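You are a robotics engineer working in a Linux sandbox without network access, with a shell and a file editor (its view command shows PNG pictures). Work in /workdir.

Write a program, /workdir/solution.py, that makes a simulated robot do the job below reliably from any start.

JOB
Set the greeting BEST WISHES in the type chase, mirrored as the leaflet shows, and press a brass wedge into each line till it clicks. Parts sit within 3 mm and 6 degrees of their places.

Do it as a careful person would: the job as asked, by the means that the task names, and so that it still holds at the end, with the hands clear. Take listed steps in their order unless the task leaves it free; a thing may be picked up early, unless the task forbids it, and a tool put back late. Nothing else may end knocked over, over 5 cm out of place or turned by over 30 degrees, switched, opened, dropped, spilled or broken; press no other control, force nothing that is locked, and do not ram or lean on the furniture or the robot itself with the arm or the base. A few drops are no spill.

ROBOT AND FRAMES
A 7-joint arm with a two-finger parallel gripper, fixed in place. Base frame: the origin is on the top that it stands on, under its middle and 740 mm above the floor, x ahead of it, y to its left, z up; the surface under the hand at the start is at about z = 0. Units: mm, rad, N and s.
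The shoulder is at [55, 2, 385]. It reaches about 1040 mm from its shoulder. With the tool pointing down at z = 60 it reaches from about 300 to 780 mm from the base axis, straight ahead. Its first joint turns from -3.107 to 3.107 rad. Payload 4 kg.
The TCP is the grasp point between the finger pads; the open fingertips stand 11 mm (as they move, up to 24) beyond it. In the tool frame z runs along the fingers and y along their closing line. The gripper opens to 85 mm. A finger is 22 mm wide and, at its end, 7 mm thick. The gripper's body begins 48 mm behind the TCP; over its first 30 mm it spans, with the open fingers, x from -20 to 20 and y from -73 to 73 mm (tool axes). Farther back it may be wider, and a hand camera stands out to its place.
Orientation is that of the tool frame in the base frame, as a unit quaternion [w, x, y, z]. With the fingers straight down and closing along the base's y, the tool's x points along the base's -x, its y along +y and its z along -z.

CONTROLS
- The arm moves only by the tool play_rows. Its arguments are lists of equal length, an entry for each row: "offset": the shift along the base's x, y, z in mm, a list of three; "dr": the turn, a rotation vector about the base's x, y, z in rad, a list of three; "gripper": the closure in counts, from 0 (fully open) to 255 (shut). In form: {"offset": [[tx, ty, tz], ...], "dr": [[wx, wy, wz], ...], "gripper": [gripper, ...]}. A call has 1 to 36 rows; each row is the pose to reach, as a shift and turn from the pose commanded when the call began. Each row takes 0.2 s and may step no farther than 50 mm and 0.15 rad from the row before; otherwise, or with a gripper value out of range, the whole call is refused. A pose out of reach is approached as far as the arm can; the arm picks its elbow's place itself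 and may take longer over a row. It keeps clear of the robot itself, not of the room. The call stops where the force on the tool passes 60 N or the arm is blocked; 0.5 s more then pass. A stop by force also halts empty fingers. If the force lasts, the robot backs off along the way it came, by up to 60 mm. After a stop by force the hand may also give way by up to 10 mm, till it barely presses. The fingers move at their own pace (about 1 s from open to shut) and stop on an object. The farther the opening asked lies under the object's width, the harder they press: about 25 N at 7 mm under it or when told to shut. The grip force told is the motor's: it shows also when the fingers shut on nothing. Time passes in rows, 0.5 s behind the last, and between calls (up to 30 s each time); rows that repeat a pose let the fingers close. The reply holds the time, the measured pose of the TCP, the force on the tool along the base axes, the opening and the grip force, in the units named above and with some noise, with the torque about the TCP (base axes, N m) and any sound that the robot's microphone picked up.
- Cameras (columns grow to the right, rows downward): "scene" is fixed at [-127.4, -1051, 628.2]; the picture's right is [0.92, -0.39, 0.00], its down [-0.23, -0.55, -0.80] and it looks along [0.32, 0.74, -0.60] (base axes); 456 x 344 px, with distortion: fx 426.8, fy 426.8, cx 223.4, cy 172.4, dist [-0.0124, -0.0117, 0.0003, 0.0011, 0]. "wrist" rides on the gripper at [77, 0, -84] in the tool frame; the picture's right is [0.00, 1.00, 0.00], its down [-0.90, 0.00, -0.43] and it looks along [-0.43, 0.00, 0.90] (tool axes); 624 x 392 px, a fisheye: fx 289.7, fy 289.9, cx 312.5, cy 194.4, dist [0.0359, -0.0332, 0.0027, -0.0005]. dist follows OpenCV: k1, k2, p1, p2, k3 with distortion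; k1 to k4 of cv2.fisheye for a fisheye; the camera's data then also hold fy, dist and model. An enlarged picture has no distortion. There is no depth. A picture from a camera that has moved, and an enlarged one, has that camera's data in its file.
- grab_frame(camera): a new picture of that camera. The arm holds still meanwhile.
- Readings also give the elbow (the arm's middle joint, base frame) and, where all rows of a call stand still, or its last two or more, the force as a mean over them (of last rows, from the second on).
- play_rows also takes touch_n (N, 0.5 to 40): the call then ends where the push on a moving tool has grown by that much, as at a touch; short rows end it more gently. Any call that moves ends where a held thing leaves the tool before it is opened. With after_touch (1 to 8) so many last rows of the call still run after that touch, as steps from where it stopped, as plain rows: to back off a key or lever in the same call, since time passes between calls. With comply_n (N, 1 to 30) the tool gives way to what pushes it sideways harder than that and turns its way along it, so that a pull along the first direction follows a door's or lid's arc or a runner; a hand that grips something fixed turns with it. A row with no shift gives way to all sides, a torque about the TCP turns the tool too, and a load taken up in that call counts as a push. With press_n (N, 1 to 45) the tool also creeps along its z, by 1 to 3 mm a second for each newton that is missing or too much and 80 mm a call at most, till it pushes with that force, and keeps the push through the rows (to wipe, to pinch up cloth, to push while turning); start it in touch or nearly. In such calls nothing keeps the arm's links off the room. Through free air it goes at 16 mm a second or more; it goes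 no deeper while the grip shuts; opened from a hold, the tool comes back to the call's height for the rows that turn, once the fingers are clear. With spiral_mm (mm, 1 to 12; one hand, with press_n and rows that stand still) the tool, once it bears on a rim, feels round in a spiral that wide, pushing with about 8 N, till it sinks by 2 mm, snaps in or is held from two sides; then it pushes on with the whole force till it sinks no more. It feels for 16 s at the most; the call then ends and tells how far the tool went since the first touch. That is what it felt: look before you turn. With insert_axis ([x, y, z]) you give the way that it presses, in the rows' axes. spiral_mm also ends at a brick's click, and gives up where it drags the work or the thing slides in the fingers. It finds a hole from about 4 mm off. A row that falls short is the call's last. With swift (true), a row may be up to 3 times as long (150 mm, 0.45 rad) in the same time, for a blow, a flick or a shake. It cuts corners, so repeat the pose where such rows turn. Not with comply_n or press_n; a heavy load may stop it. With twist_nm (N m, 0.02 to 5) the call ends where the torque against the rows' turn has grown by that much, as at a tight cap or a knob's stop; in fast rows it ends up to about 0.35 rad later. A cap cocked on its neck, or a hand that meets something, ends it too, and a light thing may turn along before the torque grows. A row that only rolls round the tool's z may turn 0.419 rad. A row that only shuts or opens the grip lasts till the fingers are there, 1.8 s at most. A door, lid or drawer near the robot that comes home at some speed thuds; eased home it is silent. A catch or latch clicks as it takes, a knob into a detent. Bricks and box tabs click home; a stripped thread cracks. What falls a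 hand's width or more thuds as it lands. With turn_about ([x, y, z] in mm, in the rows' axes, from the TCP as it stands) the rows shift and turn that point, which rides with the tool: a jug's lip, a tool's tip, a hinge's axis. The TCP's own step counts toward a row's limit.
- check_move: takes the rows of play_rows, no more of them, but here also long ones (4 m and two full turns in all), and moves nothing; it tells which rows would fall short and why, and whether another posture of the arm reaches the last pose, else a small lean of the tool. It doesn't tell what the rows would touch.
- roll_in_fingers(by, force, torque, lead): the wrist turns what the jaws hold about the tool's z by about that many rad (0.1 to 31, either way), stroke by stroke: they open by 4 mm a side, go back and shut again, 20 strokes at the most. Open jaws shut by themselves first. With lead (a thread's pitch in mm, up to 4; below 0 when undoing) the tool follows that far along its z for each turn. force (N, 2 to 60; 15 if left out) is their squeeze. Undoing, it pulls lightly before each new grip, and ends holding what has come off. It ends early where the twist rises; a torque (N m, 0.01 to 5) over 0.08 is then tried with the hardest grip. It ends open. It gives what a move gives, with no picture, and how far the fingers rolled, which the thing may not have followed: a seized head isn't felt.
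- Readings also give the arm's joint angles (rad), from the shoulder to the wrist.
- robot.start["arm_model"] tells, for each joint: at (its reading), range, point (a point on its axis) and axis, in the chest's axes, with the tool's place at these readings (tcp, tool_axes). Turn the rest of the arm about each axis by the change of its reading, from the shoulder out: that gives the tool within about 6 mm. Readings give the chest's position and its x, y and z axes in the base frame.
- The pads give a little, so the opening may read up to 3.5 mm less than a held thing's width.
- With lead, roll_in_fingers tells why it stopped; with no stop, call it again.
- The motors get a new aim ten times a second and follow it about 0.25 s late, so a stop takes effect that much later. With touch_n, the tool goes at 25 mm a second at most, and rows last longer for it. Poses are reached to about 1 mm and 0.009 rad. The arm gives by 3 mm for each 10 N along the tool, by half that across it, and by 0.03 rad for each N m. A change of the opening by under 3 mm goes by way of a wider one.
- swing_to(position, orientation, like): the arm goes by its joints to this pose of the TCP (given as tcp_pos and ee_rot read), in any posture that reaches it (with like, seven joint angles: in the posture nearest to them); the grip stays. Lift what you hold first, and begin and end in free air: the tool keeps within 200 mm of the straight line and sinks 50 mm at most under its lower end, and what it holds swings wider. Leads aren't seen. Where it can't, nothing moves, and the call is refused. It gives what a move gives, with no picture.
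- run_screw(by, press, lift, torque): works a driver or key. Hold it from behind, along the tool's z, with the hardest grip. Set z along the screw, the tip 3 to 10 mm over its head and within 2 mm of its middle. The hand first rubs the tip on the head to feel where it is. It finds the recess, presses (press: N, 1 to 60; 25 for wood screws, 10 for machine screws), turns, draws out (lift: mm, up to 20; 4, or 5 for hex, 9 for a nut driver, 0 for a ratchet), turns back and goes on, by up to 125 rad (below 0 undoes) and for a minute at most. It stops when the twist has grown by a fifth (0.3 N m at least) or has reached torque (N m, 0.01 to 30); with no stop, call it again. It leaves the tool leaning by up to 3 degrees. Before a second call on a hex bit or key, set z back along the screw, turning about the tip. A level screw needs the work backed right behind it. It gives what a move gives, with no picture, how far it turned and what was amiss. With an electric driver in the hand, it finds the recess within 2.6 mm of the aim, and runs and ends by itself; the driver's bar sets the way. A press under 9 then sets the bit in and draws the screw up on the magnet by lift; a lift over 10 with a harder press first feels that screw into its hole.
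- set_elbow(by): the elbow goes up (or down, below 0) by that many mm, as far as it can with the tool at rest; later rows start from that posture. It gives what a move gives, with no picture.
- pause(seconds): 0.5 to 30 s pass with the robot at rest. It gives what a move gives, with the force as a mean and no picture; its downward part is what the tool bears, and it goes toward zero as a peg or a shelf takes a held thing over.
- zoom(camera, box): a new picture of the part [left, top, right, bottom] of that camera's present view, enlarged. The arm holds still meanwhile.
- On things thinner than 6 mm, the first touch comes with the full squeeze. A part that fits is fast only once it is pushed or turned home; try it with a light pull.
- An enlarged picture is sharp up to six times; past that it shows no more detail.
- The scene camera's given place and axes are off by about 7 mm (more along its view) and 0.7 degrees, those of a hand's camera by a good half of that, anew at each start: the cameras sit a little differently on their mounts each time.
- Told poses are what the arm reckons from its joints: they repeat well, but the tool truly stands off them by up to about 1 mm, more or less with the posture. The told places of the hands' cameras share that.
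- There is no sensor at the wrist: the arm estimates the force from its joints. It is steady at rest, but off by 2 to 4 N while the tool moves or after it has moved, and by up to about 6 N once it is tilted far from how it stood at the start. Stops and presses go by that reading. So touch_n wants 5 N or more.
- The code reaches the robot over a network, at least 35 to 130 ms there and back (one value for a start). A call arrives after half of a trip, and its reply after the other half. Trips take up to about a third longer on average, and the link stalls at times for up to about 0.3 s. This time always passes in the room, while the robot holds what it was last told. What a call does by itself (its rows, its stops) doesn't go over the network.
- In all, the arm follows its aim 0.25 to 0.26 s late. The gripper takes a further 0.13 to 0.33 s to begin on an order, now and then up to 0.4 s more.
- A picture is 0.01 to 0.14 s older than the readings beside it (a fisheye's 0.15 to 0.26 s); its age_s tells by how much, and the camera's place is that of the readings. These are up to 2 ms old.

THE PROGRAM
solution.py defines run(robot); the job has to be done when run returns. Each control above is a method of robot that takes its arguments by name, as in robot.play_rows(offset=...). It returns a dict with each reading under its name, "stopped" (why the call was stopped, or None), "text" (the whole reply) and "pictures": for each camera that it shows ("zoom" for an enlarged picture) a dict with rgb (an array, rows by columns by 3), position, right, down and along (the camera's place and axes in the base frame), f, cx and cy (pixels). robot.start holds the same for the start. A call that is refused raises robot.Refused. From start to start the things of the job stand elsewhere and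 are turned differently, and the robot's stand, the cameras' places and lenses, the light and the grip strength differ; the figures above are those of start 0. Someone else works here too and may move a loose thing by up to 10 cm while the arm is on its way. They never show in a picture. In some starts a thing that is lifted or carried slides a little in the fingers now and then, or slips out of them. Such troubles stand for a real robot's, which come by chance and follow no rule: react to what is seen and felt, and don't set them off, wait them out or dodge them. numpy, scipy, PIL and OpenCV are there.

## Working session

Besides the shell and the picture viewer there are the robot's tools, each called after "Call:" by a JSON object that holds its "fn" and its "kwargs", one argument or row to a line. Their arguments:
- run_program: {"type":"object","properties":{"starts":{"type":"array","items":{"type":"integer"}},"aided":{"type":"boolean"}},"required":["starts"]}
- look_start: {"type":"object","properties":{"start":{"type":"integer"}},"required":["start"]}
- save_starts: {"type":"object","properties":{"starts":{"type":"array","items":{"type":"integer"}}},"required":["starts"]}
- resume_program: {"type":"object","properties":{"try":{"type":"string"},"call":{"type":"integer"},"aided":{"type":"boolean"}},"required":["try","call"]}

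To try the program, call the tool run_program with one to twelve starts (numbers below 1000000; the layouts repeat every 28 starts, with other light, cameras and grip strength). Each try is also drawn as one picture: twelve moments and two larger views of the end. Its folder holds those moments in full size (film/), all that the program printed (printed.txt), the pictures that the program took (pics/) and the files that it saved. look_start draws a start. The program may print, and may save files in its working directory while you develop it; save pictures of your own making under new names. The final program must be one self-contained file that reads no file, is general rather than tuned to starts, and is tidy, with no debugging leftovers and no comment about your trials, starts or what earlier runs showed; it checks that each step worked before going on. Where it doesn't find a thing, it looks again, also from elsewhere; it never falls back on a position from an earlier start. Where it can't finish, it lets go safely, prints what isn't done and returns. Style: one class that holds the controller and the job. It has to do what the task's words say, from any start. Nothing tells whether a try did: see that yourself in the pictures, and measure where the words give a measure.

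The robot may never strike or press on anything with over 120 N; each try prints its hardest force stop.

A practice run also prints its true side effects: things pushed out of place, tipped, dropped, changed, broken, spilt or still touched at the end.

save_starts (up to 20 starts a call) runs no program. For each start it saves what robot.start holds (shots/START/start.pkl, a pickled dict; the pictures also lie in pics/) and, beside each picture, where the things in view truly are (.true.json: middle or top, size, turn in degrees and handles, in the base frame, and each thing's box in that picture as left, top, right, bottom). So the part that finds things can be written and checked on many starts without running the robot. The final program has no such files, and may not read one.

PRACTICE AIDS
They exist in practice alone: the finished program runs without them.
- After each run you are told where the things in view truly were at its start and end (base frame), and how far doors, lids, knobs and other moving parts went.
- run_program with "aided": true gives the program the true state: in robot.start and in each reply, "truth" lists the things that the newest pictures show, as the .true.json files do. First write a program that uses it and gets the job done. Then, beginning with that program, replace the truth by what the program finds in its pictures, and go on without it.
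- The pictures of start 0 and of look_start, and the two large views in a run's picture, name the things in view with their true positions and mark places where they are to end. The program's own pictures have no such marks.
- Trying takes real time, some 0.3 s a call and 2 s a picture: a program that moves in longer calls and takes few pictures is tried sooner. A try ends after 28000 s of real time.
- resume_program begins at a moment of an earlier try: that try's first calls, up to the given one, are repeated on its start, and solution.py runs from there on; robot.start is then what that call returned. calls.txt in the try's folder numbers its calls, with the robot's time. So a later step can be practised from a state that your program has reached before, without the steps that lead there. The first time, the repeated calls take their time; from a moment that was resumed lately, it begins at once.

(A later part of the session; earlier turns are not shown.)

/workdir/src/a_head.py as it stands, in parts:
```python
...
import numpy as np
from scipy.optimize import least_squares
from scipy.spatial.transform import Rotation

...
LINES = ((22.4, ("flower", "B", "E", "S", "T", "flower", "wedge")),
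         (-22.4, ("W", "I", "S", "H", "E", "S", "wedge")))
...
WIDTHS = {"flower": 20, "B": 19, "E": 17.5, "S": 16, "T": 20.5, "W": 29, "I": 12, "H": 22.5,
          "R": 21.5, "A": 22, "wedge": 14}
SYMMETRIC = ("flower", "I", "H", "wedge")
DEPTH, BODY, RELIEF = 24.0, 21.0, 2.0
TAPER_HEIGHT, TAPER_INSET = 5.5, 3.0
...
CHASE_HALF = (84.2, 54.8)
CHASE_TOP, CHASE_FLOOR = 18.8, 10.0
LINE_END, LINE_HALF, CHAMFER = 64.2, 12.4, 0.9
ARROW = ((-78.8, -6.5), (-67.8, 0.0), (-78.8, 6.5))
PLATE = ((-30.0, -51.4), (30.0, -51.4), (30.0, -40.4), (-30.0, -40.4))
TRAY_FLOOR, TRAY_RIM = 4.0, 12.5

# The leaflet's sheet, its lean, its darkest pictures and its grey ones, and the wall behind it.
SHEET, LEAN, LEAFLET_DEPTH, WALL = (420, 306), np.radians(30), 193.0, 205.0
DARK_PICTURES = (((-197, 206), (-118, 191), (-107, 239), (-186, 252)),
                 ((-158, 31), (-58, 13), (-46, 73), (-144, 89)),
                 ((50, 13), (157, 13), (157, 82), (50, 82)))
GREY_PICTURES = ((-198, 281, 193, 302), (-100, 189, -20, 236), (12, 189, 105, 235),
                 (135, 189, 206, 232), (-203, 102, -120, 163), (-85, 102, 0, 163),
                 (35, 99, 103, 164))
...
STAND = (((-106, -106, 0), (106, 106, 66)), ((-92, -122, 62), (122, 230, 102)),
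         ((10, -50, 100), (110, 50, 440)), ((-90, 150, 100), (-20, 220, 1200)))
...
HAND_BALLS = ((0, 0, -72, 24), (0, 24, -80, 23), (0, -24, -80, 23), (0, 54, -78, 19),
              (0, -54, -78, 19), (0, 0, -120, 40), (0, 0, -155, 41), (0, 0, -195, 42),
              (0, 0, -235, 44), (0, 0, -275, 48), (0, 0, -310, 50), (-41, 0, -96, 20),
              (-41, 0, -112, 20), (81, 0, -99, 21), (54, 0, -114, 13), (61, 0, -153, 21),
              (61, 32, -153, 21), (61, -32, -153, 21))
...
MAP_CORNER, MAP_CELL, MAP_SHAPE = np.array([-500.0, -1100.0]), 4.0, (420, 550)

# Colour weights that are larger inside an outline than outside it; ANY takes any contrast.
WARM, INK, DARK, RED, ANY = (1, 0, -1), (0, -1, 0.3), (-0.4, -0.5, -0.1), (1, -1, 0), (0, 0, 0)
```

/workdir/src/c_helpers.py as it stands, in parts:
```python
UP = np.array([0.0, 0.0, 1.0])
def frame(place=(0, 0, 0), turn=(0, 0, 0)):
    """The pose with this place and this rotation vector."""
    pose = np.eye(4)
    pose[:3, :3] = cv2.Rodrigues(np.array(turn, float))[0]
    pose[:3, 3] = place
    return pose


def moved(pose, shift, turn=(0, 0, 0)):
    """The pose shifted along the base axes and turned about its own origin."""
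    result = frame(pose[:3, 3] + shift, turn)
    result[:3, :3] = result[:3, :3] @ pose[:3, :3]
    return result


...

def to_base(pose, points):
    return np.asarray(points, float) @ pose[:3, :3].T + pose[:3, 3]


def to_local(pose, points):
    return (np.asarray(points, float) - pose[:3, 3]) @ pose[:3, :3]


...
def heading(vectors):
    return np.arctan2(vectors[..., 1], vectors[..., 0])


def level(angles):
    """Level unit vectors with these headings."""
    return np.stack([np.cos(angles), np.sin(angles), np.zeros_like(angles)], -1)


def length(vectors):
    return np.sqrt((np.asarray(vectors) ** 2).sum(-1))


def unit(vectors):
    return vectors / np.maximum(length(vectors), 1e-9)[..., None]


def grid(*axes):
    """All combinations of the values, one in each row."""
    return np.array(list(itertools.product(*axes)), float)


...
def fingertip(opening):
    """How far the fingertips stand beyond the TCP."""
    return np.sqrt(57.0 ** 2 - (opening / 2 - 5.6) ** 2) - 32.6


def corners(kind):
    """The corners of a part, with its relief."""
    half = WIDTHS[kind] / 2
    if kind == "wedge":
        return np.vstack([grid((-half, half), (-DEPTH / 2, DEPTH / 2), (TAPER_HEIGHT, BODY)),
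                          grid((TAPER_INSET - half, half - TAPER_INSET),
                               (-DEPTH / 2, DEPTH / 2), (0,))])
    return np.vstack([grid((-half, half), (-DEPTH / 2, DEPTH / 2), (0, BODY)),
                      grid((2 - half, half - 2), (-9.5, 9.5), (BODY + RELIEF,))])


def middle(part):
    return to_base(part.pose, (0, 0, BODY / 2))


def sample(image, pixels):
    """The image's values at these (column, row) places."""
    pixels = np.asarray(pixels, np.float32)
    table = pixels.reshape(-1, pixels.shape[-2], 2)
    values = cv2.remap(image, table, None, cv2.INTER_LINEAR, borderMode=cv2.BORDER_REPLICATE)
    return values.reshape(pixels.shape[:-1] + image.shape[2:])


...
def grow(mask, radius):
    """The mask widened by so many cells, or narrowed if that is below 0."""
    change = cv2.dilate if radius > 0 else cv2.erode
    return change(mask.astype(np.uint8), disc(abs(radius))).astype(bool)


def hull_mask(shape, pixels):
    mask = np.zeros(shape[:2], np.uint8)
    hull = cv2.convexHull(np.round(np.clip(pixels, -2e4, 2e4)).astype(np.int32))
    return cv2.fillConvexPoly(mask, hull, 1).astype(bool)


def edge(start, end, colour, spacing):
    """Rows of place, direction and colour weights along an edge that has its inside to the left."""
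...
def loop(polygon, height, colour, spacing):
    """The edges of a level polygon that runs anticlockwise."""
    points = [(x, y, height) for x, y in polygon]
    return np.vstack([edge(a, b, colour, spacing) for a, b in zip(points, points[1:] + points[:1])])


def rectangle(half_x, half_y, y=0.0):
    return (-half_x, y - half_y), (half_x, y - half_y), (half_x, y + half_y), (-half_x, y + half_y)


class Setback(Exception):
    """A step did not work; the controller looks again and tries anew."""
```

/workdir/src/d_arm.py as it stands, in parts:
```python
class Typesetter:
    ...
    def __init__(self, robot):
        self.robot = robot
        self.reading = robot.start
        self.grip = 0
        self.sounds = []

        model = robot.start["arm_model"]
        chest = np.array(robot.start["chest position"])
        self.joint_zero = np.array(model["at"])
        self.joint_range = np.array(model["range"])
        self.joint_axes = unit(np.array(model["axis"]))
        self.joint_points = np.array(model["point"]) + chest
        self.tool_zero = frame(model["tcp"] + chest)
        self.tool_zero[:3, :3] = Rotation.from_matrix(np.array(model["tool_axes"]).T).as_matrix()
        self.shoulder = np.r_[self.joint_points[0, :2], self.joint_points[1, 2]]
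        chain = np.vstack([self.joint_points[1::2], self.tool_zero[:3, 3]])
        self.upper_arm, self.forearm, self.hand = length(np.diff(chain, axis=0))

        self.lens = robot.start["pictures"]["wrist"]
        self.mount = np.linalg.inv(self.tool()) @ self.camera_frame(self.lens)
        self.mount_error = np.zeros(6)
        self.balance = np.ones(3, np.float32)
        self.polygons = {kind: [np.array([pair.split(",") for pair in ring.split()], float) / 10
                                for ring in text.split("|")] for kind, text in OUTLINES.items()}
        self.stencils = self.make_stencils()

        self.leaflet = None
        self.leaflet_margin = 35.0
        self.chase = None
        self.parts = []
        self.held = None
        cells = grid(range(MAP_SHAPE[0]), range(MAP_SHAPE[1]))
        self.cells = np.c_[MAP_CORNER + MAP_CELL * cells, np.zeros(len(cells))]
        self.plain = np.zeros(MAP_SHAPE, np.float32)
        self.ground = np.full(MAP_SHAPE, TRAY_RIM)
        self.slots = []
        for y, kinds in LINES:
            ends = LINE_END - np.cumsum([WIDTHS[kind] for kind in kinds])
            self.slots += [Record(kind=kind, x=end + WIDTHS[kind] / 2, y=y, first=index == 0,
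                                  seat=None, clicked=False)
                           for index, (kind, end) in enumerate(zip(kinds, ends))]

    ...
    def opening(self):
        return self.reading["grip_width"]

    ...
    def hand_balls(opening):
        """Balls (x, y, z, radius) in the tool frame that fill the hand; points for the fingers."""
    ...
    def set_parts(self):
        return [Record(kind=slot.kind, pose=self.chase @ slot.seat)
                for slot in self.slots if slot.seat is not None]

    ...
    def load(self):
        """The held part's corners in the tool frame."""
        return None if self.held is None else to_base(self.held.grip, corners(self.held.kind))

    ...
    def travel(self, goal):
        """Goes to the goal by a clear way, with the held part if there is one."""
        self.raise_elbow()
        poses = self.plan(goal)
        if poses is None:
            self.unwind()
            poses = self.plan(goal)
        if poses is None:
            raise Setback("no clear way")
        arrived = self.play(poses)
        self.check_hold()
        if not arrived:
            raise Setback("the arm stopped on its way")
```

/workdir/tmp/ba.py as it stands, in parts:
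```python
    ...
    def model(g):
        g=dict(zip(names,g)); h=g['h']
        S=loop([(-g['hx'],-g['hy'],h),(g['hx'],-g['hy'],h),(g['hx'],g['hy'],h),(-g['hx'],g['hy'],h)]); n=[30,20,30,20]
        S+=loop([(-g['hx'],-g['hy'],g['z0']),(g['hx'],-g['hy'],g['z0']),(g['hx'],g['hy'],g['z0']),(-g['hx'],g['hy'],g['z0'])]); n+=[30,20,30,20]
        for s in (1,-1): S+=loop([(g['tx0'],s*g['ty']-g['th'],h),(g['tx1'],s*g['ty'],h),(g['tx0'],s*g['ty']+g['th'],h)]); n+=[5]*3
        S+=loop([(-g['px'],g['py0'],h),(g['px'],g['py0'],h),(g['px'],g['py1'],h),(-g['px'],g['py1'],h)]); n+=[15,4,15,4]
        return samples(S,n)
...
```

View /workdir/tmp/a.png

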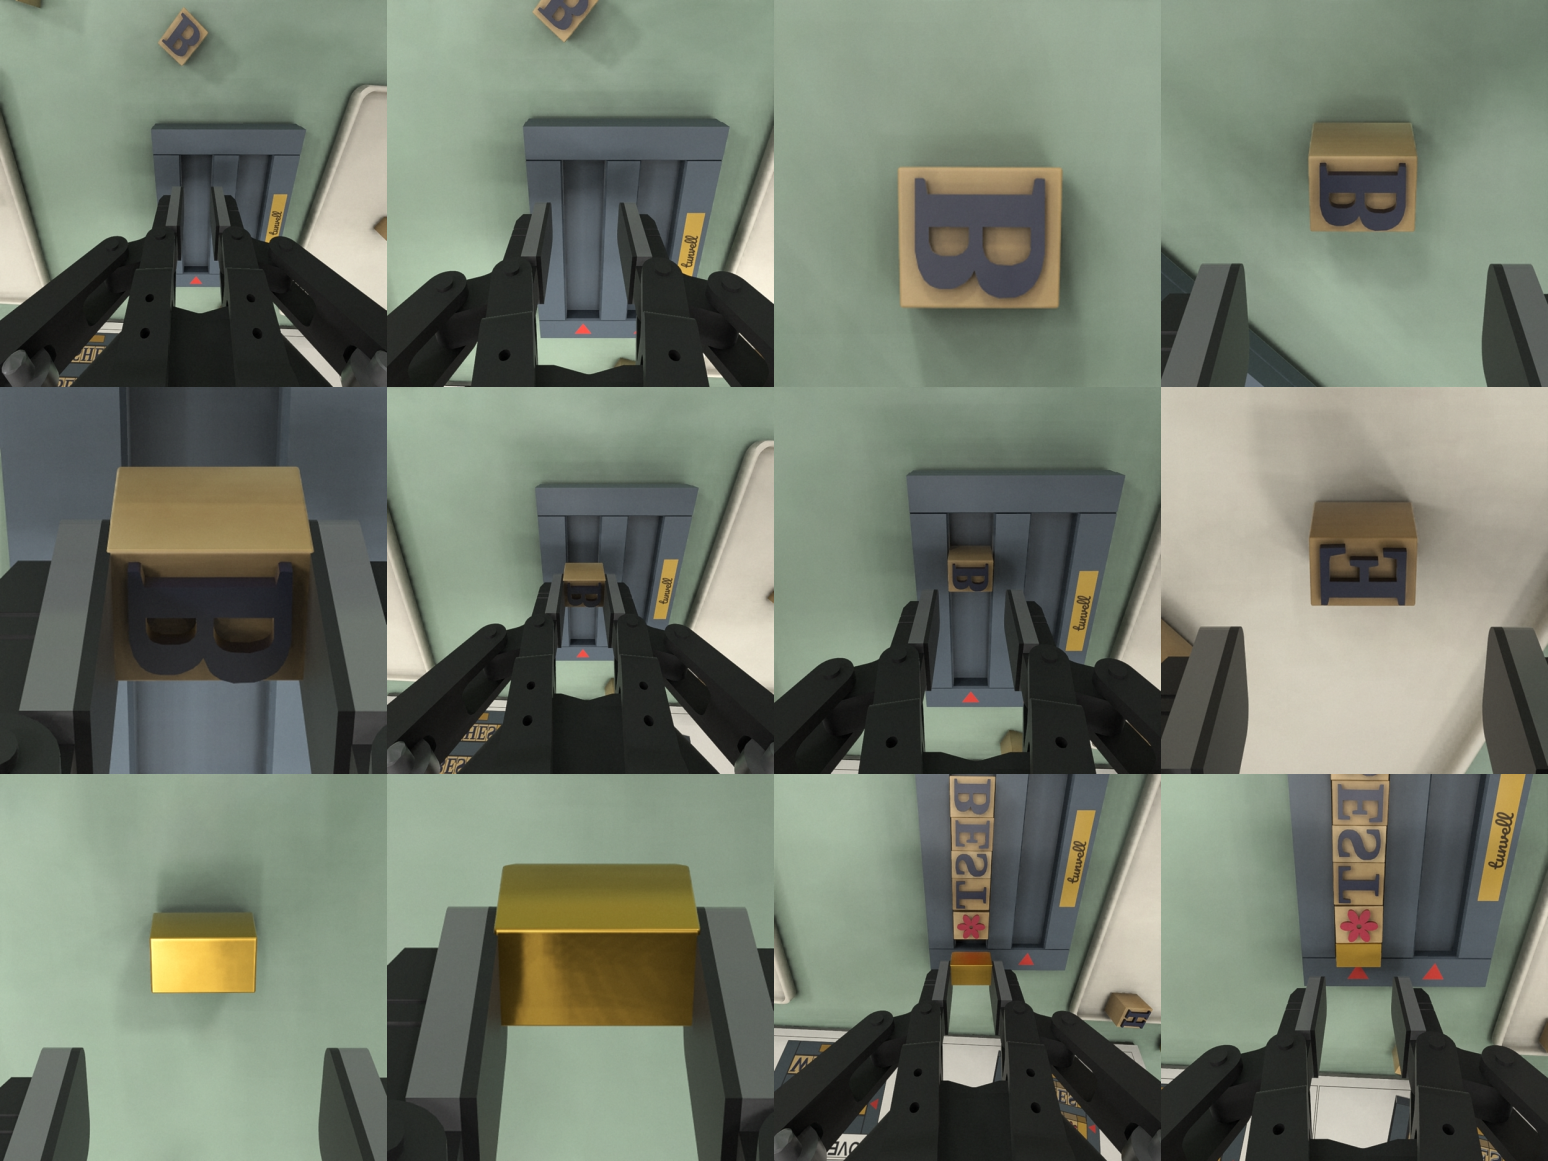

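```bash
cd /workdir; python3 - <<'E'
import re
s=open('src/c_helpers.py').read()
s=s[:s.index('\n\nclass Setback')]
s=s.replace('''def corners(kind):
    """The corners of a part, with its relief."""
    half = WIDTHS[kind] / 2
    if kind == "wedge":
        return np.vstack([grid((-half, half), (-DEPTH / 2, DEPTH / 2), (TAPER_HEIGHT, BODY)),
                          grid((TAPER_INSET - half, half - TAPER_INSET),
                               (-DEPTH / 2, DEPTH / 2), (0,))])
    return np.vstack([grid((-half, half), (-DEPTH / 2, DEPTH / 2), (0, BODY)),
                      grid((2 - half, half - 2), (-9.5, 9.5), (BODY + RELIEF,))])
''','''def section(kind):
    """A part's body cut along the line, as an anticlockwise polygon of x and z."""
    half = WIDTHS[kind] / 2
    if kind != "wedge":
        return rectangle(half, BODY / 2, BODY / 2)
    foot = half - TAPER_INSET
    return ((-foot, 0), (foot, 0), (half, TAPER_HEIGHT), (half, BODY), (-half, BODY),
            (-half, TAPER_HEIGHT))


def corners(kind, relief=True):
    points = [(x, y, z) for x, z in section(kind) for y in (-DEPTH / 2, DEPTH / 2)]
    if relief and kind != "wedge":
        half = WIDTHS[kind] / 2 - 2
        points += [(x, y, BODY + RELIEF) for x, y in rectangle(half, DEPTH / 2 - 2.5)]
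    return np.array(points, float)


def resting(kind, turn, place):
    """The pose of a part that is turned like this pose and rests with its middle over the place."""
    points = to_base(turn, corners(kind))
    over = np.r_[to_base(turn, (0, 0, BODY / 2))[:2], points[:, 2].min()]
    return moved(turn, place - over)
''')
s+='''

def prism_edges(polygon, half_depth, eye, colour, spacing):
    """The outline and the inner edges that an eye sees of a polygon of x and z drawn out along y."""
    front = [(x, -half_depth, z) for x, z in polygon]
    back = [(x, half_depth, z) for x, z in polygon]
    faces = [front, back[::-1]]
    faces += [[front[i], front[i - 1], back[i - 1], back[i]] for i in range(len(front))]
    sides = []
    for face in faces:
        a, b, c = np.array(face[:3], float)
        if unit(np.cross(b - a, c - b)) @ unit(eye - a) > 0.02:
            sides += zip(face, face[1:] + face[:1])
    outline = [edge(a, b, colour, spacing) for a, b in sides if (b, a) not in sides]
    inner = [edge(a, b, ANY, spacing) for a, b in sides if (b, a) in sides and a < b]
    return np.vstack(outline), np.vstack(inner + [np.empty((0, 9))])


def solve(misses, guess, doubt, noise):
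    """The change, near 0 within its doubt, that makes the misses small; far misses count little."""
    values = misses(guess)
    if not len(values):
        return guess
    slopes = np.stack([misses(guess + probe) - values for probe in np.diag(doubt) / 100], 1) * 100
    step = np.zeros(len(doubt))
    for _ in range(8):
        weighted = slopes.T * min(1, 20 * len(doubt) / len(values) / 2)
        weighted = weighted / (noise ** 2 + (values + slopes @ step) ** 2)
        step = -np.linalg.solve(weighted @ slopes + np.eye(len(doubt)),
                                weighted @ values + guess / doubt)
    return guess + step * doubt


def changed(pose, change, axes):
    """The pose shifted and turned by the six numbers of a change, given in a frame of axes."""
    return axes @ frame(change[:3], change[3:]) @ np.linalg.inv(axes) @ pose


def ramp(values, low, high):
    return np.clip((values - low) / (high - low), 0, 1)
'''
open('src/c_helpers.py','w').write(s)
s=open('src/d_arm.py').read()
s=s.replace('raise Setback(','raise RuntimeError(')
s=s.replace('self.balance = np.ones(3, np.float32)','self.balance = np.zeros(3, np.float32)')
open('src/d_arm.py','w').write(s)
E
cat > src/e_sight.py <<'E'

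    # ---- Pictures

    @staticmethod
    def camera_frame(picture):
        axes = np.array([picture["right"], picture["down"], picture["along"]]).T
        return frame(picture["position"], Rotation.from_matrix(axes).as_rotvec())

    def view_of(self, picture):
        """The picture as logarithmic tones, with its camera and the state of the hand."""
        rgb = cv2.GaussianBlur(picture["rgb"].astype(np.float32), (0, 0), 0.7)
        told = self.camera_frame(picture)
        return Record(tones=np.log(rgb + 4) - self.balance, told=told, f=picture["f"],
                      centre=np.array([picture["cx"], picture["cy"]]), shape=rgb.shape[:2],
                      tool=told @ np.linalg.inv(self.mount), opening=self.opening())

    def zoom(self, point, radius):
        """An enlarged picture from the hand's camera of a ball around the point."""
        ray = to_local(self.tool() @ self.mount, point)
        off_axis = self.lens["f"] * np.arctan2(length(ray[:2]), ray[2]) * unit(ray[:2])
        size = np.array(self.lens["rgb"].shape[1::-1])
        pixel = np.clip(off_axis + (self.lens["cx"], self.lens["cy"]), 20, size - 20)
        half = self.lens["f"] * np.arctan(radius / length(ray))
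        box = np.clip([pixel - half, pixel + half], 0, size).round().astype(int)
        reply = self.robot.zoom(camera="wrist", box=box.ravel().tolist())
        return self.view_of(reply["pictures"]["zoom"])

    def eye(self, view, error=None):
        error = self.mount_error if error is None else error
        return view.told @ frame(error[:3], error[3:])

    def project(self, view, points, error=None):
        local = to_local(self.eye(view, error), points)
        return view.centre + view.f * local[..., :2] / np.maximum(local[..., 2:], 1)

    def on_plane(self, view, pixels, height):
        """Where the rays through the pixels meet a level plane."""
        eye, slopes = self.eye(view), (np.asarray(pixels) - view.centre) / view.f
        rays = slopes @ eye[:3, :2].T + eye[:3, 2]
        return eye[:3, 3] + rays * (height - eye[2, 3]) / np.minimum(rays[..., 2:], -0.05)

    def scale(self, view, point):
        """Pixels to a mm at this point."""
        return view.f / max(to_local(self.eye(view), point)[2], 20)

    def cover(self, view, points):
        """The mask of the convex body that the points span."""
        points = np.asarray(points)[to_local(self.eye(view), points)[:, 2] > 5]
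        if not len(points):
            return np.zeros(view.shape, bool)
        return hull_mask(view.shape, self.project(view, points))

    def hidden(self, view, solids=()):
        """The mask of the picture's border, the hand, the leaflet, the stand and other solids."""
        balls = self.hand_balls(view.opening)
        around = unit(grid(*[(-1, 0, 1)] * 3))
        skins = to_base(view.tool, balls[:, None, :3] + (balls[:, 3, None, None] + 1.5) * around)
        count = (len(balls) - len(HAND_BALLS)) // 2
        bodies = [skins[2 * count:2 * count + 5]]
        for finger in (skins[:count], skins[count:2 * count]):
            bodies += [finger[:-2], finger[balls[:count, 2] < fingertip(view.opening) - 30]]
        bodies += [grid(*np.linspace(low, high, 5).T) for low, high in STAND[1:]]
        sheet = grid(np.linspace(-1, 1, 7) * (SHEET[0] / 2 + 4), np.linspace(-4, SHEET[1] + 4, 7))
        bodies.append(np.vstack([self.on_sheet(sheet), self.on_sheet(sheet) * (1, 1, 0)]))
        mask = np.ones(view.shape, bool)
        mask[2:-2, 2:-2] = False
        for body in bodies + list(solids):
            mask |= self.cover(view, np.reshape(body, (-1, 3)))
        return mask

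    def on_sheet(self, places, leaflet=None):
        """Points of the leaflet's sheet, given along and up from the middle of its foot edge."""
        leaflet = self.leaflet if leaflet is None else leaflet
        return to_base(leaflet @ frame(turn=(np.pi / 2 - LEAN, 0, 0)), np.insert(places, 2, 0, -1))

    def set_balance(self, views):
        """Takes the colour cast out of the pictures; the table is their greenest large area."""
        tones = np.vstack([view.tones[::6, ::6].reshape(-1, 3) for view in views])
        green = tones @ GREEN
        table = np.median((tones - tones[:, 2:])[green > np.percentile(green, 80)], axis=0)
        cast = (table - TABLE_TONES).astype(np.float32)
        self.balance += cast
        for view in views:
            view.tones -= cast

    @staticmethod
    def materials(tones):
        """How much the tones look like wood or brass, like brass alone, and like ink."""
        red, green = tones[..., 0] - tones[..., 2], tones[..., 1] - tones[..., 2]
        body = np.minimum(ramp(red, 0.2, 0.36), ramp(green, 0.08, 0.26))
        return body, body * ramp(green, 0.52, 0.68), ramp(green, 0.18, 0.0)

    # ---- Fitting outlines

    def marks(self, view, pose, edges, reach, hidden):
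        """Looks for the picture's edge across each edge of the model, up to the reach away."""
        pixels = self.project(view, to_base(pose, edges[:, :3]))
        along = unit(self.project(view, to_base(pose, edges[:, :3] + edges[:, 3:6])) - pixels)
        inward = along[:, ::-1] * (1, -1)
        scale = self.scale(view, pose[:3, 3])
        span = max(2.4, reach * scale)
        step = max(0.6, span / 20)
        offsets = step * np.arange(-int(span / step) - 3, int(span / step) + 4)
        lines = pixels[:, None] + inward[:, None] * offsets[:, None]
        profiles = sum(sample(view.tones, lines + along[:, None] * side) for side in (-1.2, 0, 1.2))
        rises, offsets = (profiles[:, 4:] - profiles[:, :-4]) / 3, offsets[2:-2]
        strength = np.where(edges[:, 6:].any(1)[:, None], (rises * edges[:, None, 6:]).sum(2),
                            length(rises) / 1.7)
        before, here, after = strength[:, :-2], strength[:, 1:-1], strength[:, 2:]
        peaks = here * (here >= np.maximum(before, after)) * (1 - 0.5 * (offsets[1:-1] / span) ** 2)
        best = np.arange(len(edges)), peaks.argmax(1)
        bend = np.minimum(before[best] - 2 * here[best] + after[best], -1e-6)
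        shift = offsets[1:-1][best[1]] + step * (before[best] - after[best]) / (2 * bend)
        found = peaks[best] > 0.04
        places = pixels + inward * (shift * found)[:, None]
        seen = sample(hidden.view(np.uint8), places) == 0
        keep = found & seen
        return Record(points=edges[keep, :3], pixels=places[keep], normals=inward[keep] / scale,
                      count=max(seen.sum(), 0.3 * len(edges)), noise=max(0.15, 0.5 / scale))

    def misses(self, view, pose, marks, error=None):
        """How many mm the model's edges lie off the marks."""
        pixels = self.project(view, to_base(pose, marks.points), error)
        return ((pixels - marks.pixels) * marks.normals).sum(1)

    def align(self, view, pose, model, doubt, reaches, hidden, axes):
        """Fits the model's edges to the picture. Gives the pose and the share of edges met."""
        change, now = np.zeros(6), pose
        for reach in reaches:
            edges = model(to_local(now, self.eye(view)[:3, 3]))
            marks = self.marks(view, now, edges, reach, hidden)
            change = solve(lambda x: self.misses(view, changed(pose, x, axes), marks), change,
                           np.array(doubt, float), max(marks.noise, reach / 5))
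            now = changed(pose, change, axes)
        misses = self.misses(view, now, marks) / (2.5 * marks.noise)
        return now, (1 / (1 + misses ** 2)).sum() / marks.count

    # ---- The leaflet

    def spot_leaflet(self, view, yaws, distances):
        """The likeness and the pose of the best match among sheets at these yaws and distances."""
        pattern = np.ones(SHEET[::-1], np.float32)
        for left, bottom, right, top in GREY_PICTURES:
            pattern[bottom:top, left + SHEET[0] // 2:right + SHEET[0] // 2] = 0.55
        for picture in DARK_PICTURES:
            cv2.fillConvexPoly(pattern, np.array(picture) + (SHEET[0] // 2, 0), 0.2)
        pattern = cv2.resize(pattern, (42, 30), interpolation=cv2.INTER_AREA)
        light = cv2.GaussianBlur(np.exp(view.tones[..., 2]), (0, 0), view.f / 380)
        along = np.arange(-1000, 1001, 10.0)
        places = np.stack(np.meshgrid(along, (np.arange(30) + 0.5) * SHEET[1] / 30), -1)
        best = (-1.0, None)
        for yaw, distance in grid(yaws, distances):
            pose = frame(turn=yaw * UP) @ frame((0, distance, 0))
            if to_local(pose, view.told[:3, 3]) @ (0, -np.cos(LEAN), np.sin(LEAN)) < 100:
                continue
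            pixels = self.project(view, self.on_sheet(places, pose)).astype(np.float32)
            strip = cv2.remap(light, pixels, None, cv2.INTER_LINEAR, borderValue=float(light.mean()))
            match = cv2.matchTemplate(strip, pattern, cv2.TM_CCOEFF_NORMED)[0]
            if match.max() > best[0]:
                best = (match.max(), pose @ frame((along[match.argmax()] + 205, 0, 0)))
        return best

    def fit_leaflet(self, view):
        """Measures the leaflet in a picture from the hand, so that the hand may go nearer to it."""
        yaw = heading(self.leaflet[:3, 0]) + np.radians(np.arange(-6, 6.1, 1.5))
        distance = self.leaflet[:3, 1] @ self.leaflet[:3, 3] + np.arange(-90, 91, 6)
        likeness, rough = self.spot_leaflet(view, yaw, distance)
        if likeness < 0.55:
            return
        lean = frame(turn=(np.pi / 2 - LEAN, 0, 0))
        edges = np.vstack([loop(rectangle(SHEET[0] / 2, SHEET[1] / 2, SHEET[1] / 2), 0, ANY, 8)]
                          + [loop(picture, 0, DARK, 8) for picture in DARK_PICTURES])
        pose, share = self.align(view, rough @ lean, lambda eye: edges,
                                 (10, 10, 0.01, 1e-4, 1e-4, 0.03), (12, 7, 4),
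                                 np.zeros(view.shape, bool), rough)
        if share > 0.35:
            self.leaflet, self.leaflet_margin = pose @ np.linalg.inv(lean), 6.0

    # ---- The chase

    @staticmethod
    def chase_edges(eye):
        body = rectangle(CHASE_HALF[0], CHASE_TOP / 2, CHASE_TOP / 2)
        edges = [prism_edges(body, CHASE_HALF[1], eye, SLATE, 3)[0], loop(PLATE, CHASE_TOP, WARM, 2)]
        edges += [loop(np.add(ARROW, (0, y)), CHASE_TOP, RED, 2) for y, _ in LINES]
        return np.vstack(edges)

    def spot_chase(self, view):
        """The likeness and the pose of what looks most like the chase, to a few mm."""
        cell, half = 3.0, 38
        steps = cell * np.arange(-130, 131)
        origin = self.on_plane(view, np.array(view.shape[::-1]) / 2, CHASE_TOP)
        points = origin + np.stack([*np.meshgrid(steps, steps), np.zeros((len(steps),) * 2)], -1)
        pixels = self.project(view, points)
        slate = 2 * ramp(sample(view.tones, pixels) @ SLATE, -0.06, 0.06) - 1
        slate = (slate * (sample(self.hidden(view).view(np.uint8), pixels) == 0)).astype(np.float32)
        pattern = np.zeros((2 * half + 1,) * 2, np.float32)
        shapes = [(rectangle(CHASE_HALF[0] + 12, CHASE_HALF[1] + 12), -1), (rectangle(*CHASE_HALF), 1),
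                  (PLATE, -4)] + [(rectangle(LINE_END, LINE_HALF, y), 0.1) for y, _ in LINES]
        for polygon, weight in shapes:
            cv2.fillConvexPoly(pattern, np.round(np.array(polygon) / cell + half).astype(int), weight)
        best = (-1.0, None)
        for degrees in range(0, 360, 3):
            turn = cv2.getRotationMatrix2D((half, half), -degrees, 1 / 1.0)
            turned = cv2.warpAffine(pattern, turn, pattern.shape)
            match = cv2.matchTemplate(slate, turned, cv2.TM_CCORR) / abs(pattern).sum()
            row, column = np.unravel_index(match.argmax(), match.shape)
            if match.max() > best[0]:
                place = points[row + half, column + half] * (1, 1, 0)
                best = (match.max(), frame(place, np.radians(degrees) * UP))
        return best

    def fit_chase(self, view, guess, reaches, loose=1.0):
        solids = [to_base(part.pose, corners(part.kind)) for part in self.set_parts()]
        if self.held:
            solids.append(to_base(view.tool, self.load()))
        doubt = (reaches[0], reaches[0], 0.7 * loose, 0.001 * loose, 0.001 * loose, reaches[0] / 100)
        pose, share = self.align(view, guess, self.chase_edges, doubt, reaches,
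                                 grow(self.hidden(view, solids), 3), guess)
        return pose, share

    def see_chase(self, view):
        """Measures the chase, even if it has been moved. Tells whether the picture shows it."""
        pose, share = self.fit_chase(view, upright(self.chase), (3, 1.5, 0.8))
        if share < 0.6:
            pose, share = self.fit_chase(view, self.spot_chase(view)[1], (7, 4, 2, 1))
        if share >= 0.6:
            self.chase = pose
        return share >= 0.6

    def calibrate(self, views):
        """Finds how the camera sits on the hand from several views of the chase, if they agree."""
        poses = [self.fit_chase(view, self.spot_chase(view)[1], (8, 4, 2, 1), 8)[0] for view in views]
        rough, change = upright(poses[-1]), np.r_[self.mount_error, np.zeros(6)]
        doubt = np.array([5, 5, 5, 0.01, 0.01, 0.01, 10, 10, 0.3, 0.001, 0.001, 0.05])
        marks = [self.marks(view, pose, self.chase_edges(to_local(pose, view.told[:3, 3])), 1.0,
                            grow(self.hidden(view), 3)) for view, pose in zip(views, poses)]

        def misses(x):
            pose = changed(rough, x[6:], rough)
            return [self.misses(view, pose, mark, x[:6]) for view, mark in zip(views, marks)]

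        for noise in (5, 2, 0.7, 0.25):
            change = solve(lambda x: np.concatenate(misses(x)), change, doubt, noise)
        shares = [(abs(miss) < 0.9).sum() / mark.count for miss, mark in zip(misses(change), marks)]
        if min(shares) > 0.6:
            self.mount_error, self.chase = change[:6], changed(rough, change[6:], rough)
        return min(shares) > 0.6

    # ---- The table

    def chart(self, view):
        """Notes where the picture shows the bare table; wide patches of other colour are trays."""
        pixels = self.project(view, self.cells).reshape(MAP_SHAPE + (2,))
        seen = sample(self.hidden(view).view(np.uint8), pixels) == 0
        tones = sample(cv2.blur(view.tones, (3, 3)), pixels)
        bare = (tones @ GREEN > 0.11) & (tones @ RED < -0.08)
        self.plain[seen] = np.where(bare, 1, -1)[seen]
        self.raised = grow(grow(self.plain <= 0, -6), 6)
        self.ground = np.where(grow(self.raised, 1), TRAY_RIM, 0.0)
        self.ground[grow(self.raised, -5) & (self.plain < 0)] = TRAY_FLOOR

    def floors(self, point):
        """The heights at which a part may rest here."""
        x, y, _ = to_local(self.chase, point)
        if abs(x) < CHASE_HALF[0] and abs(y) < CHASE_HALF[1]:
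            return CHASE_FLOOR, CHASE_TOP, CHASE_FLOOR + BODY + RELIEF
        return (TRAY_FLOOR if self.raised[self.cell(point)] else 0.0,)

    # ---- The parts

    def make_stencils(self):
        """Every face at every turn, a mm to the cell: 1 for ink and -1 for wood."""
        stencils = []
        for kind, rings in self.polygons.items():
            face = np.zeros((164, 164), np.float32)
            for shape, weight in (([np.array(rectangle(WIDTHS[kind] / 2, DEPTH / 2))], -1), (rings, 1)):
                cv2.fillPoly(face, [np.round(4 * ring + 81.5).astype(int) for ring in shape], weight)
            for degrees in range(0, 360, 6):
                turn = cv2.getRotationMatrix2D((81.5, 81.5), -degrees, 1)
                stencils.append(cv2.resize(cv2.warpAffine(face, turn, face.shape), (41, 41),
                                           interpolation=cv2.INTER_AREA).ravel())
        return np.array(stencils)

    def part_edges(self, kind, eye, in_line=False):
        """The edges of a part that the eye sees; in a line only those of its top count."""
        if in_line:
            edges = [loop(rectangle(WIDTHS[kind] / 2, DEPTH / 2), BODY, WARM, 1.2)]
            edges[0][abs(edges[0][:, 4]) > 0.5, 6:] = ANY
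        else:
            edges = list(prism_edges(section(kind), DEPTH / 2, eye, WARM, 1.2))
        if kind != "wedge" and unit(eye - BODY * UP)[2] > 0.3:
            relief = self.reliefs[kind].copy()
            facing = (np.cross(relief[:, 3:6], UP) * (eye - relief[:, :3])).sum(1) > 0
            relief[facing, 2] = BODY
            edges.append(relief)
        return np.vstack(edges)

    def agreement(self, view, part, hidden, in_line=False):
        """How well the colours inside a part's outline agree with its wood, brass and ink."""
        points = corners(part.kind, relief=False)
        if in_line:
            points = points[points[:, 2] == BODY]
        pixels = self.project(view, to_base(part.pose, points))
        scale = self.scale(view, middle(part))
        low = np.maximum(pixels.min(0) - 3 * scale, 0).astype(int)
        high = np.maximum(pixels.max(0) + 3 * scale, 0).astype(int)
        window = np.s_[low[1]:high[1], low[0]:high[0]]
        if not hidden[window].size:
            return 0.0
        body, brass, ink = self.materials(view.tones[window])
        solid, raised = hull_mask(body.shape, pixels - low), np.zeros(body.shape, np.uint8)
        for height in np.linspace(BODY, BODY + RELIEF, 2 + int(2 * scale)):
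            rings = [self.project(view, to_base(part.pose, np.insert(ring, 2, height, 1))) - low
                     for ring in self.polygons.get(part.kind, ())]
            cv2.fillPoly(raised, [np.round(8 * ring).astype(np.int32) for ring in rings], 1, shift=3)
        raised = raised.astype(bool)
        if to_local(part.pose, self.eye(view)[:3, 3])[2] < BODY:
            raised &= ~solid
        agree = np.where(raised, ink, (body + brass) / 2 if part.kind == "wedge" else body - brass / 4)
        area = solid | raised
        seen = area & ~hidden[window]
        return float(agree[seen].sum() / max(seen.sum(), 0.7 * area.sum(), 1))

    def fit_part(self, view, guess, doubt, reaches, hidden, axes=None, in_line=False):
        """The part as fitted to the picture from a guess, with a score from 0 to 1."""
        axes = moved(np.eye(4) if axes is None else axes, 0)
        axes[:3, 3] = middle(guess)
        pose, share = self.align(view, guess.pose, lambda eye: self.part_edges(guess.kind, eye, in_line),
                                 doubt, reaches, hidden, axes)
        part = Record(kind=guess.kind, pose=pose)
        part.share, part.agree = share, self.agreement(view, part, hidden, in_line)
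        part.score = float(np.sqrt(share) * part.agree)
        return part

    def face_guesses(self, view, blob, floor):
        """Standing blocks whose faces best match some place in the blob."""
        height = floor + BODY + RELIEF / 2
        spread = self.on_plane(view, np.argwhere(blob)[::5, ::-1], height)
        axes = [np.arange(low - 20, high + 21) for low, high in zip(spread.min(0), spread.max(0))]
        points = np.stack(np.broadcast_arrays(*np.meshgrid(axes[0], axes[1]), height), -1)
        pixels = self.project(view, points)
        body, _, ink = self.materials(view.tones)
        inside = sample(blob.view(np.uint8), pixels)
        blur = max(0.3, 0.35 * self.scale(view, spread[0]))
        face = sample(cv2.GaussianBlur(ink - body, (0, 0), blur), pixels) * grow(inside, 2)
        places = np.argwhere(grow(inside, -3)[20:-20, 20:-20])
        if not len(places):
            return []
        windows = np.lib.stride_tricks.sliding_window_view(face, (41, 41))[tuple(places.T)]
        gains = windows.reshape(len(places), -1) @ self.stencils.T - 0.35 * abs(self.stencils).sum(1)
        gains = gains.reshape(len(places), len(self.polygons), -1)
        guesses = []
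        for index in np.argsort(-gains.max((0, 2)))[:3]:
            place, turn = np.unravel_index(gains[:, index].argmax(), gains[:, index].shape)
            foot = np.r_[points[tuple(places[place] + 20)][:2], floor]
            kind = list(self.polygons)[index]
            guesses += [Record(kind=kind, pose=frame(foot, (np.radians(6 * turn) + flip) * UP))
                        for flip in ((0, np.pi) if kind in "SH" else (0,))]
        return guesses

    def shape_guesses(self, view, blob, floor, kinds, sides):
        """Parts of these kinds, resting on these sides, whose outline is most like the blob's."""
        eye, height = self.eye(view)[:3, 3], floor + BODY / 2
        outline = self.on_plane(view, cv2.convexHull(np.argwhere(blob)[:, ::-1].astype(np.int32))[:, 0], height)
        directions = level(np.linspace(0, 2 * np.pi, 24, endpoint=False))
        support = (outline @ directions.T).max(0)
        centre = 2 * support @ directions / len(directions) + floor * UP
        turns = np.array([frame(turn=yaw * UP) for yaw in np.radians(np.arange(0, 360, 5))])
        guesses = []
        for kind, side in itertools.product(kinds, sides):
            rest = resting(kind, frame(turn=side), np.zeros(3))
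            points = to_base(rest, corners(kind, False)) @ turns[:, :3, :3].transpose(0, 2, 1) + centre
            shadow = eye + (points - eye) * (height - eye[2]) / (points[..., 2:] - eye[2])
            gaps = support - (shadow @ directions.T).max(1)
            shifts = 2 * gaps @ directions / len(directions)
            errors = np.sqrt(((gaps - shifts @ directions.T) ** 2).mean(1))
            for index in np.flatnonzero((errors <= np.roll(errors, 1)) & (errors < np.roll(errors, -1))):
                pose = moved(turns[index] @ rest, centre + shifts[index])
                guesses.append((errors[index], Record(kind=kind, pose=pose)))
        guesses.sort(key=lambda entry: entry[0])
        return [guess for error, guess in guesses[:4 * len(sides) * len(kinds)] if error < 2.5]

    def identify(self, view, blob, hidden):
        """The part that best explains the blob or a piece of it, if any does."""
        centre = self.on_plane(view, np.argwhere(blob).mean(0)[::-1], BODY * 0.7)
        floors = self.floors(centre)
        guesses = [part for part in self.parts if part.kind and length(middle(part) - centre) < 15]
        for floor in floors:
            guesses += self.face_guesses(view, blob, floor)
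            guesses += self.shape_guesses(view, blob, floor, ["wedge"], SIDES[:1])[:2]
        fits = [self.fit_part(view, guess, (2, 2, 0.4, 0.003, 0.003, 0.08), (2.5, 1.3, 0.8), hidden)
                for guess in guesses]
        if max([fit.score for fit in fits], default=0) < SURE and self.dropped:
            guesses = sorted(fits, key=lambda fit: -fit.score)[:2]
            for floor in floors:
                guesses += self.shape_guesses(view, blob, floor, sorted(self.dropped), SIDES[1:])
            for doubt in ((2, 2, 0.4, 0.003, 0.003, 0.08), (3, 3, 3, 0.2, 0.2, 0.1)):
                if max([fit.score for fit in fits], default=0) < SURE:
                    fits += [self.fit_part(view, guess, doubt, (4, 2.5, 1.3, 0.8), hidden)
                             for guess in guesses]
        best = max(fits, key=lambda fit: (fit.score - 0.4) * WIDTHS[fit.kind] ** 0.25, default=None)
        return best if best and best.score > LIKELY else None

    def observe(self, view):
        """Brings the list of loose parts up to date with what the picture shows of them."""
        solids = [to_base(part.pose, corners(part.kind) * 1.06) for part in self.set_parts()]
        signs = [PLATE] + [np.add(ARROW, (0, y)) for y, _ in LINES]
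        if self.held:
            solids.append(to_base(view.tool, self.load()))
        hidden = self.hidden(view, solids)
        scale = self.scale(view, self.on_plane(view, np.array(view.shape[::-1]) / 2, BODY))
        warm = (view.tones @ WARM > 0.28) & ~hidden
        for sign in signs:
            warm &= ~grow(self.cover(view, to_base(self.chase, np.insert(sign, 2, CHASE_TOP, 1))), scale)
        warm = grow(grow(grow(warm, 2.8 * scale), -4.8 * scale), 2 * scale)
        near_hidden, found = grow(hidden, 2), []
        for _ in range(40):
            count, labels, stats, _ = cv2.connectedComponentsWithStats(warm.view(np.uint8))
            if count < 2 or stats[1:, cv2.CC_STAT_AREA].max() < 110 * scale ** 2:
                break
            blob = labels == 1 + stats[1:, cv2.CC_STAT_AREA].argmax()
            spread = self.on_plane(view, np.argwhere(blob)[:, ::-1], BODY / 2)
            small = np.ptp(spread, axis=0).max() < 130
            part = self.identify(view, blob, hidden) if small else None
            if part:
                cover = self.cover(view, to_base(part.pose, corners(part.kind)))
                if (cover & hidden).sum() < 0.12 * cover.sum() and (cover & blob).any():
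                    found.append(part)
                    warm = grow(grow(warm & ~grow(cover, scale), -2.5 * scale), 2.5 * scale)
                    continue
            if small and not (blob & near_hidden).any():
                centre, size, degrees = cv2.minAreaRect(spread[:, :2].astype(np.float32))
                extent = np.array([(-size[0] / 2, -size[1] / 2, 0), (size[0] / 2, size[1] / 2, 30)])
                found.append(Record(kind=None, extent=extent, score=0.0,
                                    pose=frame((*centre, 0), np.radians(degrees) * UP)))
            warm &= ~blob
        self.merge(view, found, hidden)

    def merge(self, view, found, hidden):
        """Known parts give way to those found, and go where the picture shows that they are gone."""
        kept = []
        for part in self.parts:
            points = to_base(part.pose, corners(part.kind) if part.kind else part.extent)
            same = [new for new in found if length((middle(new) - middle(part))[:2]) < 12]
            if same and part.kind and not same[0].kind and self.agreement(view, part, hidden) > 0.6:
                found = [new for new in found if new is not same[0]]
                kept.append(part)
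            elif not same:
                covered = sample(hidden.view(np.uint8), self.project(view, points)).mean()
                if covered > 0.25 or part.kind and self.agreement(view, part, hidden) > 0.4:
                    kept.append(part)
        self.parts = kept + found

    def see_hold(self):
        """Measures how the part sits in the fingers. Tells whether the picture shows it."""
        guess = Record(kind=self.held.kind, pose=self.tool() @ self.held.grip)
        view = self.zoom(middle(guess), 30)
        clear, best = np.zeros(view.shape, bool), None
        shifts = grid((0, -5, 5, -10, 10), (0,), (0, 5, 10, -5), (0,), (0, -0.3, 0.3, -0.6, 0.6), (0,))
        for shift in sorted(shifts, key=lambda x: length(x * (1, 0, 1, 0, 15, 0))):
            guess.pose = view.tool @ changed(self.held.grip, shift, frame(18 * UP))
            fit = self.fit_part(view, guess, (3, 0.7, 3, 0.004, 0.12, 0.004), (4, 2, 1, 0.5), clear,
                                view.tool)
            if best is None or fit.share > best.share:
                best = fit
            if best.share > 0.72:
                break
        if best.share > 0.55:
            self.held.grip = np.linalg.inv(view.tool) @ best.pose
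        return best.share > 0.55

    def see_seat(self, view, slot, seat):
        """The part of a slot as the picture shows it, fitted from where it should sit."""
        guess = Record(kind=slot.kind, pose=self.chase @ seat)
        return self.fit_part(view, guess, (2, 0.5, 0.5, 0.01, 0.01, 0.02), (2.5, 1.2, 0.6),
                             self.hidden(view), self.chase, in_line=True)
E
python3 - <<'E'
s=open('/workdir/src/c_helpers.py').read()
s=s.replace('''def to_base(pose, points):''','''def upright(pose):
    """The pose put level on the table."""
    return frame(pose[:3, 3] * (1, 1, 0), heading(pose[:3, 0]) * UP)


def to_base(pose, points):''',1)
open('/workdir/src/c_helpers.py','w').write(s)
s=open('/workdir/src/a_head.py').read()
s=s[:s.index('# Colour weights')]+'''# Weights for the logarithms of red, green and blue that are larger inside an outline than
# outside it; ANY takes any contrast. Colours are balanced so that the table has TABLE_TONES.
WARM, INK, RED, GREEN = (1, 0, -1), (0, -1, 0.3), (1, -1, 0), (-0.5, 1, -0.5)
DARK, SLATE, ANY = (-0.4, -0.5, -0.1), (-0.4, -0.6, 1), (0, 0, 0)
TABLE_TONES = (0.0, 0.2, 0.0)

# The scores at which a fitted part is taken as likely and as sure.
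LIKELY, SURE = 0.55, 0.68

# Turns that lay a standing part on each of its sides, the foot first.
SIDES = np.pi / 2 * np.array([(0, 0, 0), (1, 0, 0), (-1, 0, 0), (0, 1, 0), (0, -1, 0), (2, 0, 0)])
'''
s=s.replace('SYMMETRIC = ("flower", "I", "H", "wedge")','SYMMETRIC = ("flower", "I", "wedge")').replace('from scipy.optimize import least_squares\n','')
open('/workdir/src/a_head.py','w').write(s)
s=open('/workdir/src/d_arm.py').read()
s=s.replace('''        self.stencils = self.make_stencils()
''','''        self.reliefs = {kind: np.vstack([relief_edges(ring, hole=index > 0)
                                         for index, ring in enumerate(rings)])
                        for kind, rings in self.polygons.items()}
        self.stencils = self.make_stencils()
''')
s=s.replace('''        self.held = None
''','''        self.held = None
        self.dropped = set()
''',1)
s=s.replace('''        self.ground = np.full''','''        self.raised = np.ones(MAP_SHAPE, bool)
        self.ground = np.full''',1)
open('/workdir/src/d_arm.py','w').write(s)
s=open('/workdir/src/c_helpers.py').read()
s=s.replace('''def solve(''','''def relief_edges(ring, hole):
    """Edges, evenly spaced, round one ring of a raised face."""
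    if (cv2.contourArea(ring.astype(np.float32), oriented=True) < 0) != hole:
        ring = ring[::-1]
    ring = np.insert(np.vstack([ring, ring[:1]]), 2, BODY + RELIEF, 1)
    legs = np.diff(ring, axis=0)
    starts = np.r_[0, np.cumsum(length(legs))]
    steps = np.arange(0.5, starts[-1], 1.0)
    index = np.searchsorted(starts, steps) - 1
    directions = unit(legs[index])
    places = ring[index] + directions * (steps - starts[index])[:, None]
    return np.hstack([places, directions, np.tile(INK, (len(steps), 1))])


def solve(''',1)
open('/workdir/src/c_helpers.py','w').write(s)
E
cat > build.py <<'E'
import sys,glob
mode=sys.argv[1] if len(sys.argv)>1 else 'dev'
files=['a_head','b_glyphs','c_helpers','d_arm','e_sight','f_job']+(['y_run'] if mode=='final' else ['z_dev'])
parts=[open(f'/workdir/src/{f}.py').read().strip('\n') for f in files]
glue={'d_arm':'\n\n\n','y_run':'\n\n\n','z_dev':'\n\n\n'}
out=''
for f,p in zip(files,parts): out+=(glue.get(f,'\n\n') if out else '')+p
dest=sys.argv[2] if len(sys.argv)>2 else '/workdir/solution.py'
open(dest,'w').write(out+'\n'); compile(out,dest,'exec'); print(dest,out.count('\n')+1,'lines')
E
```

```text
(no output)
```

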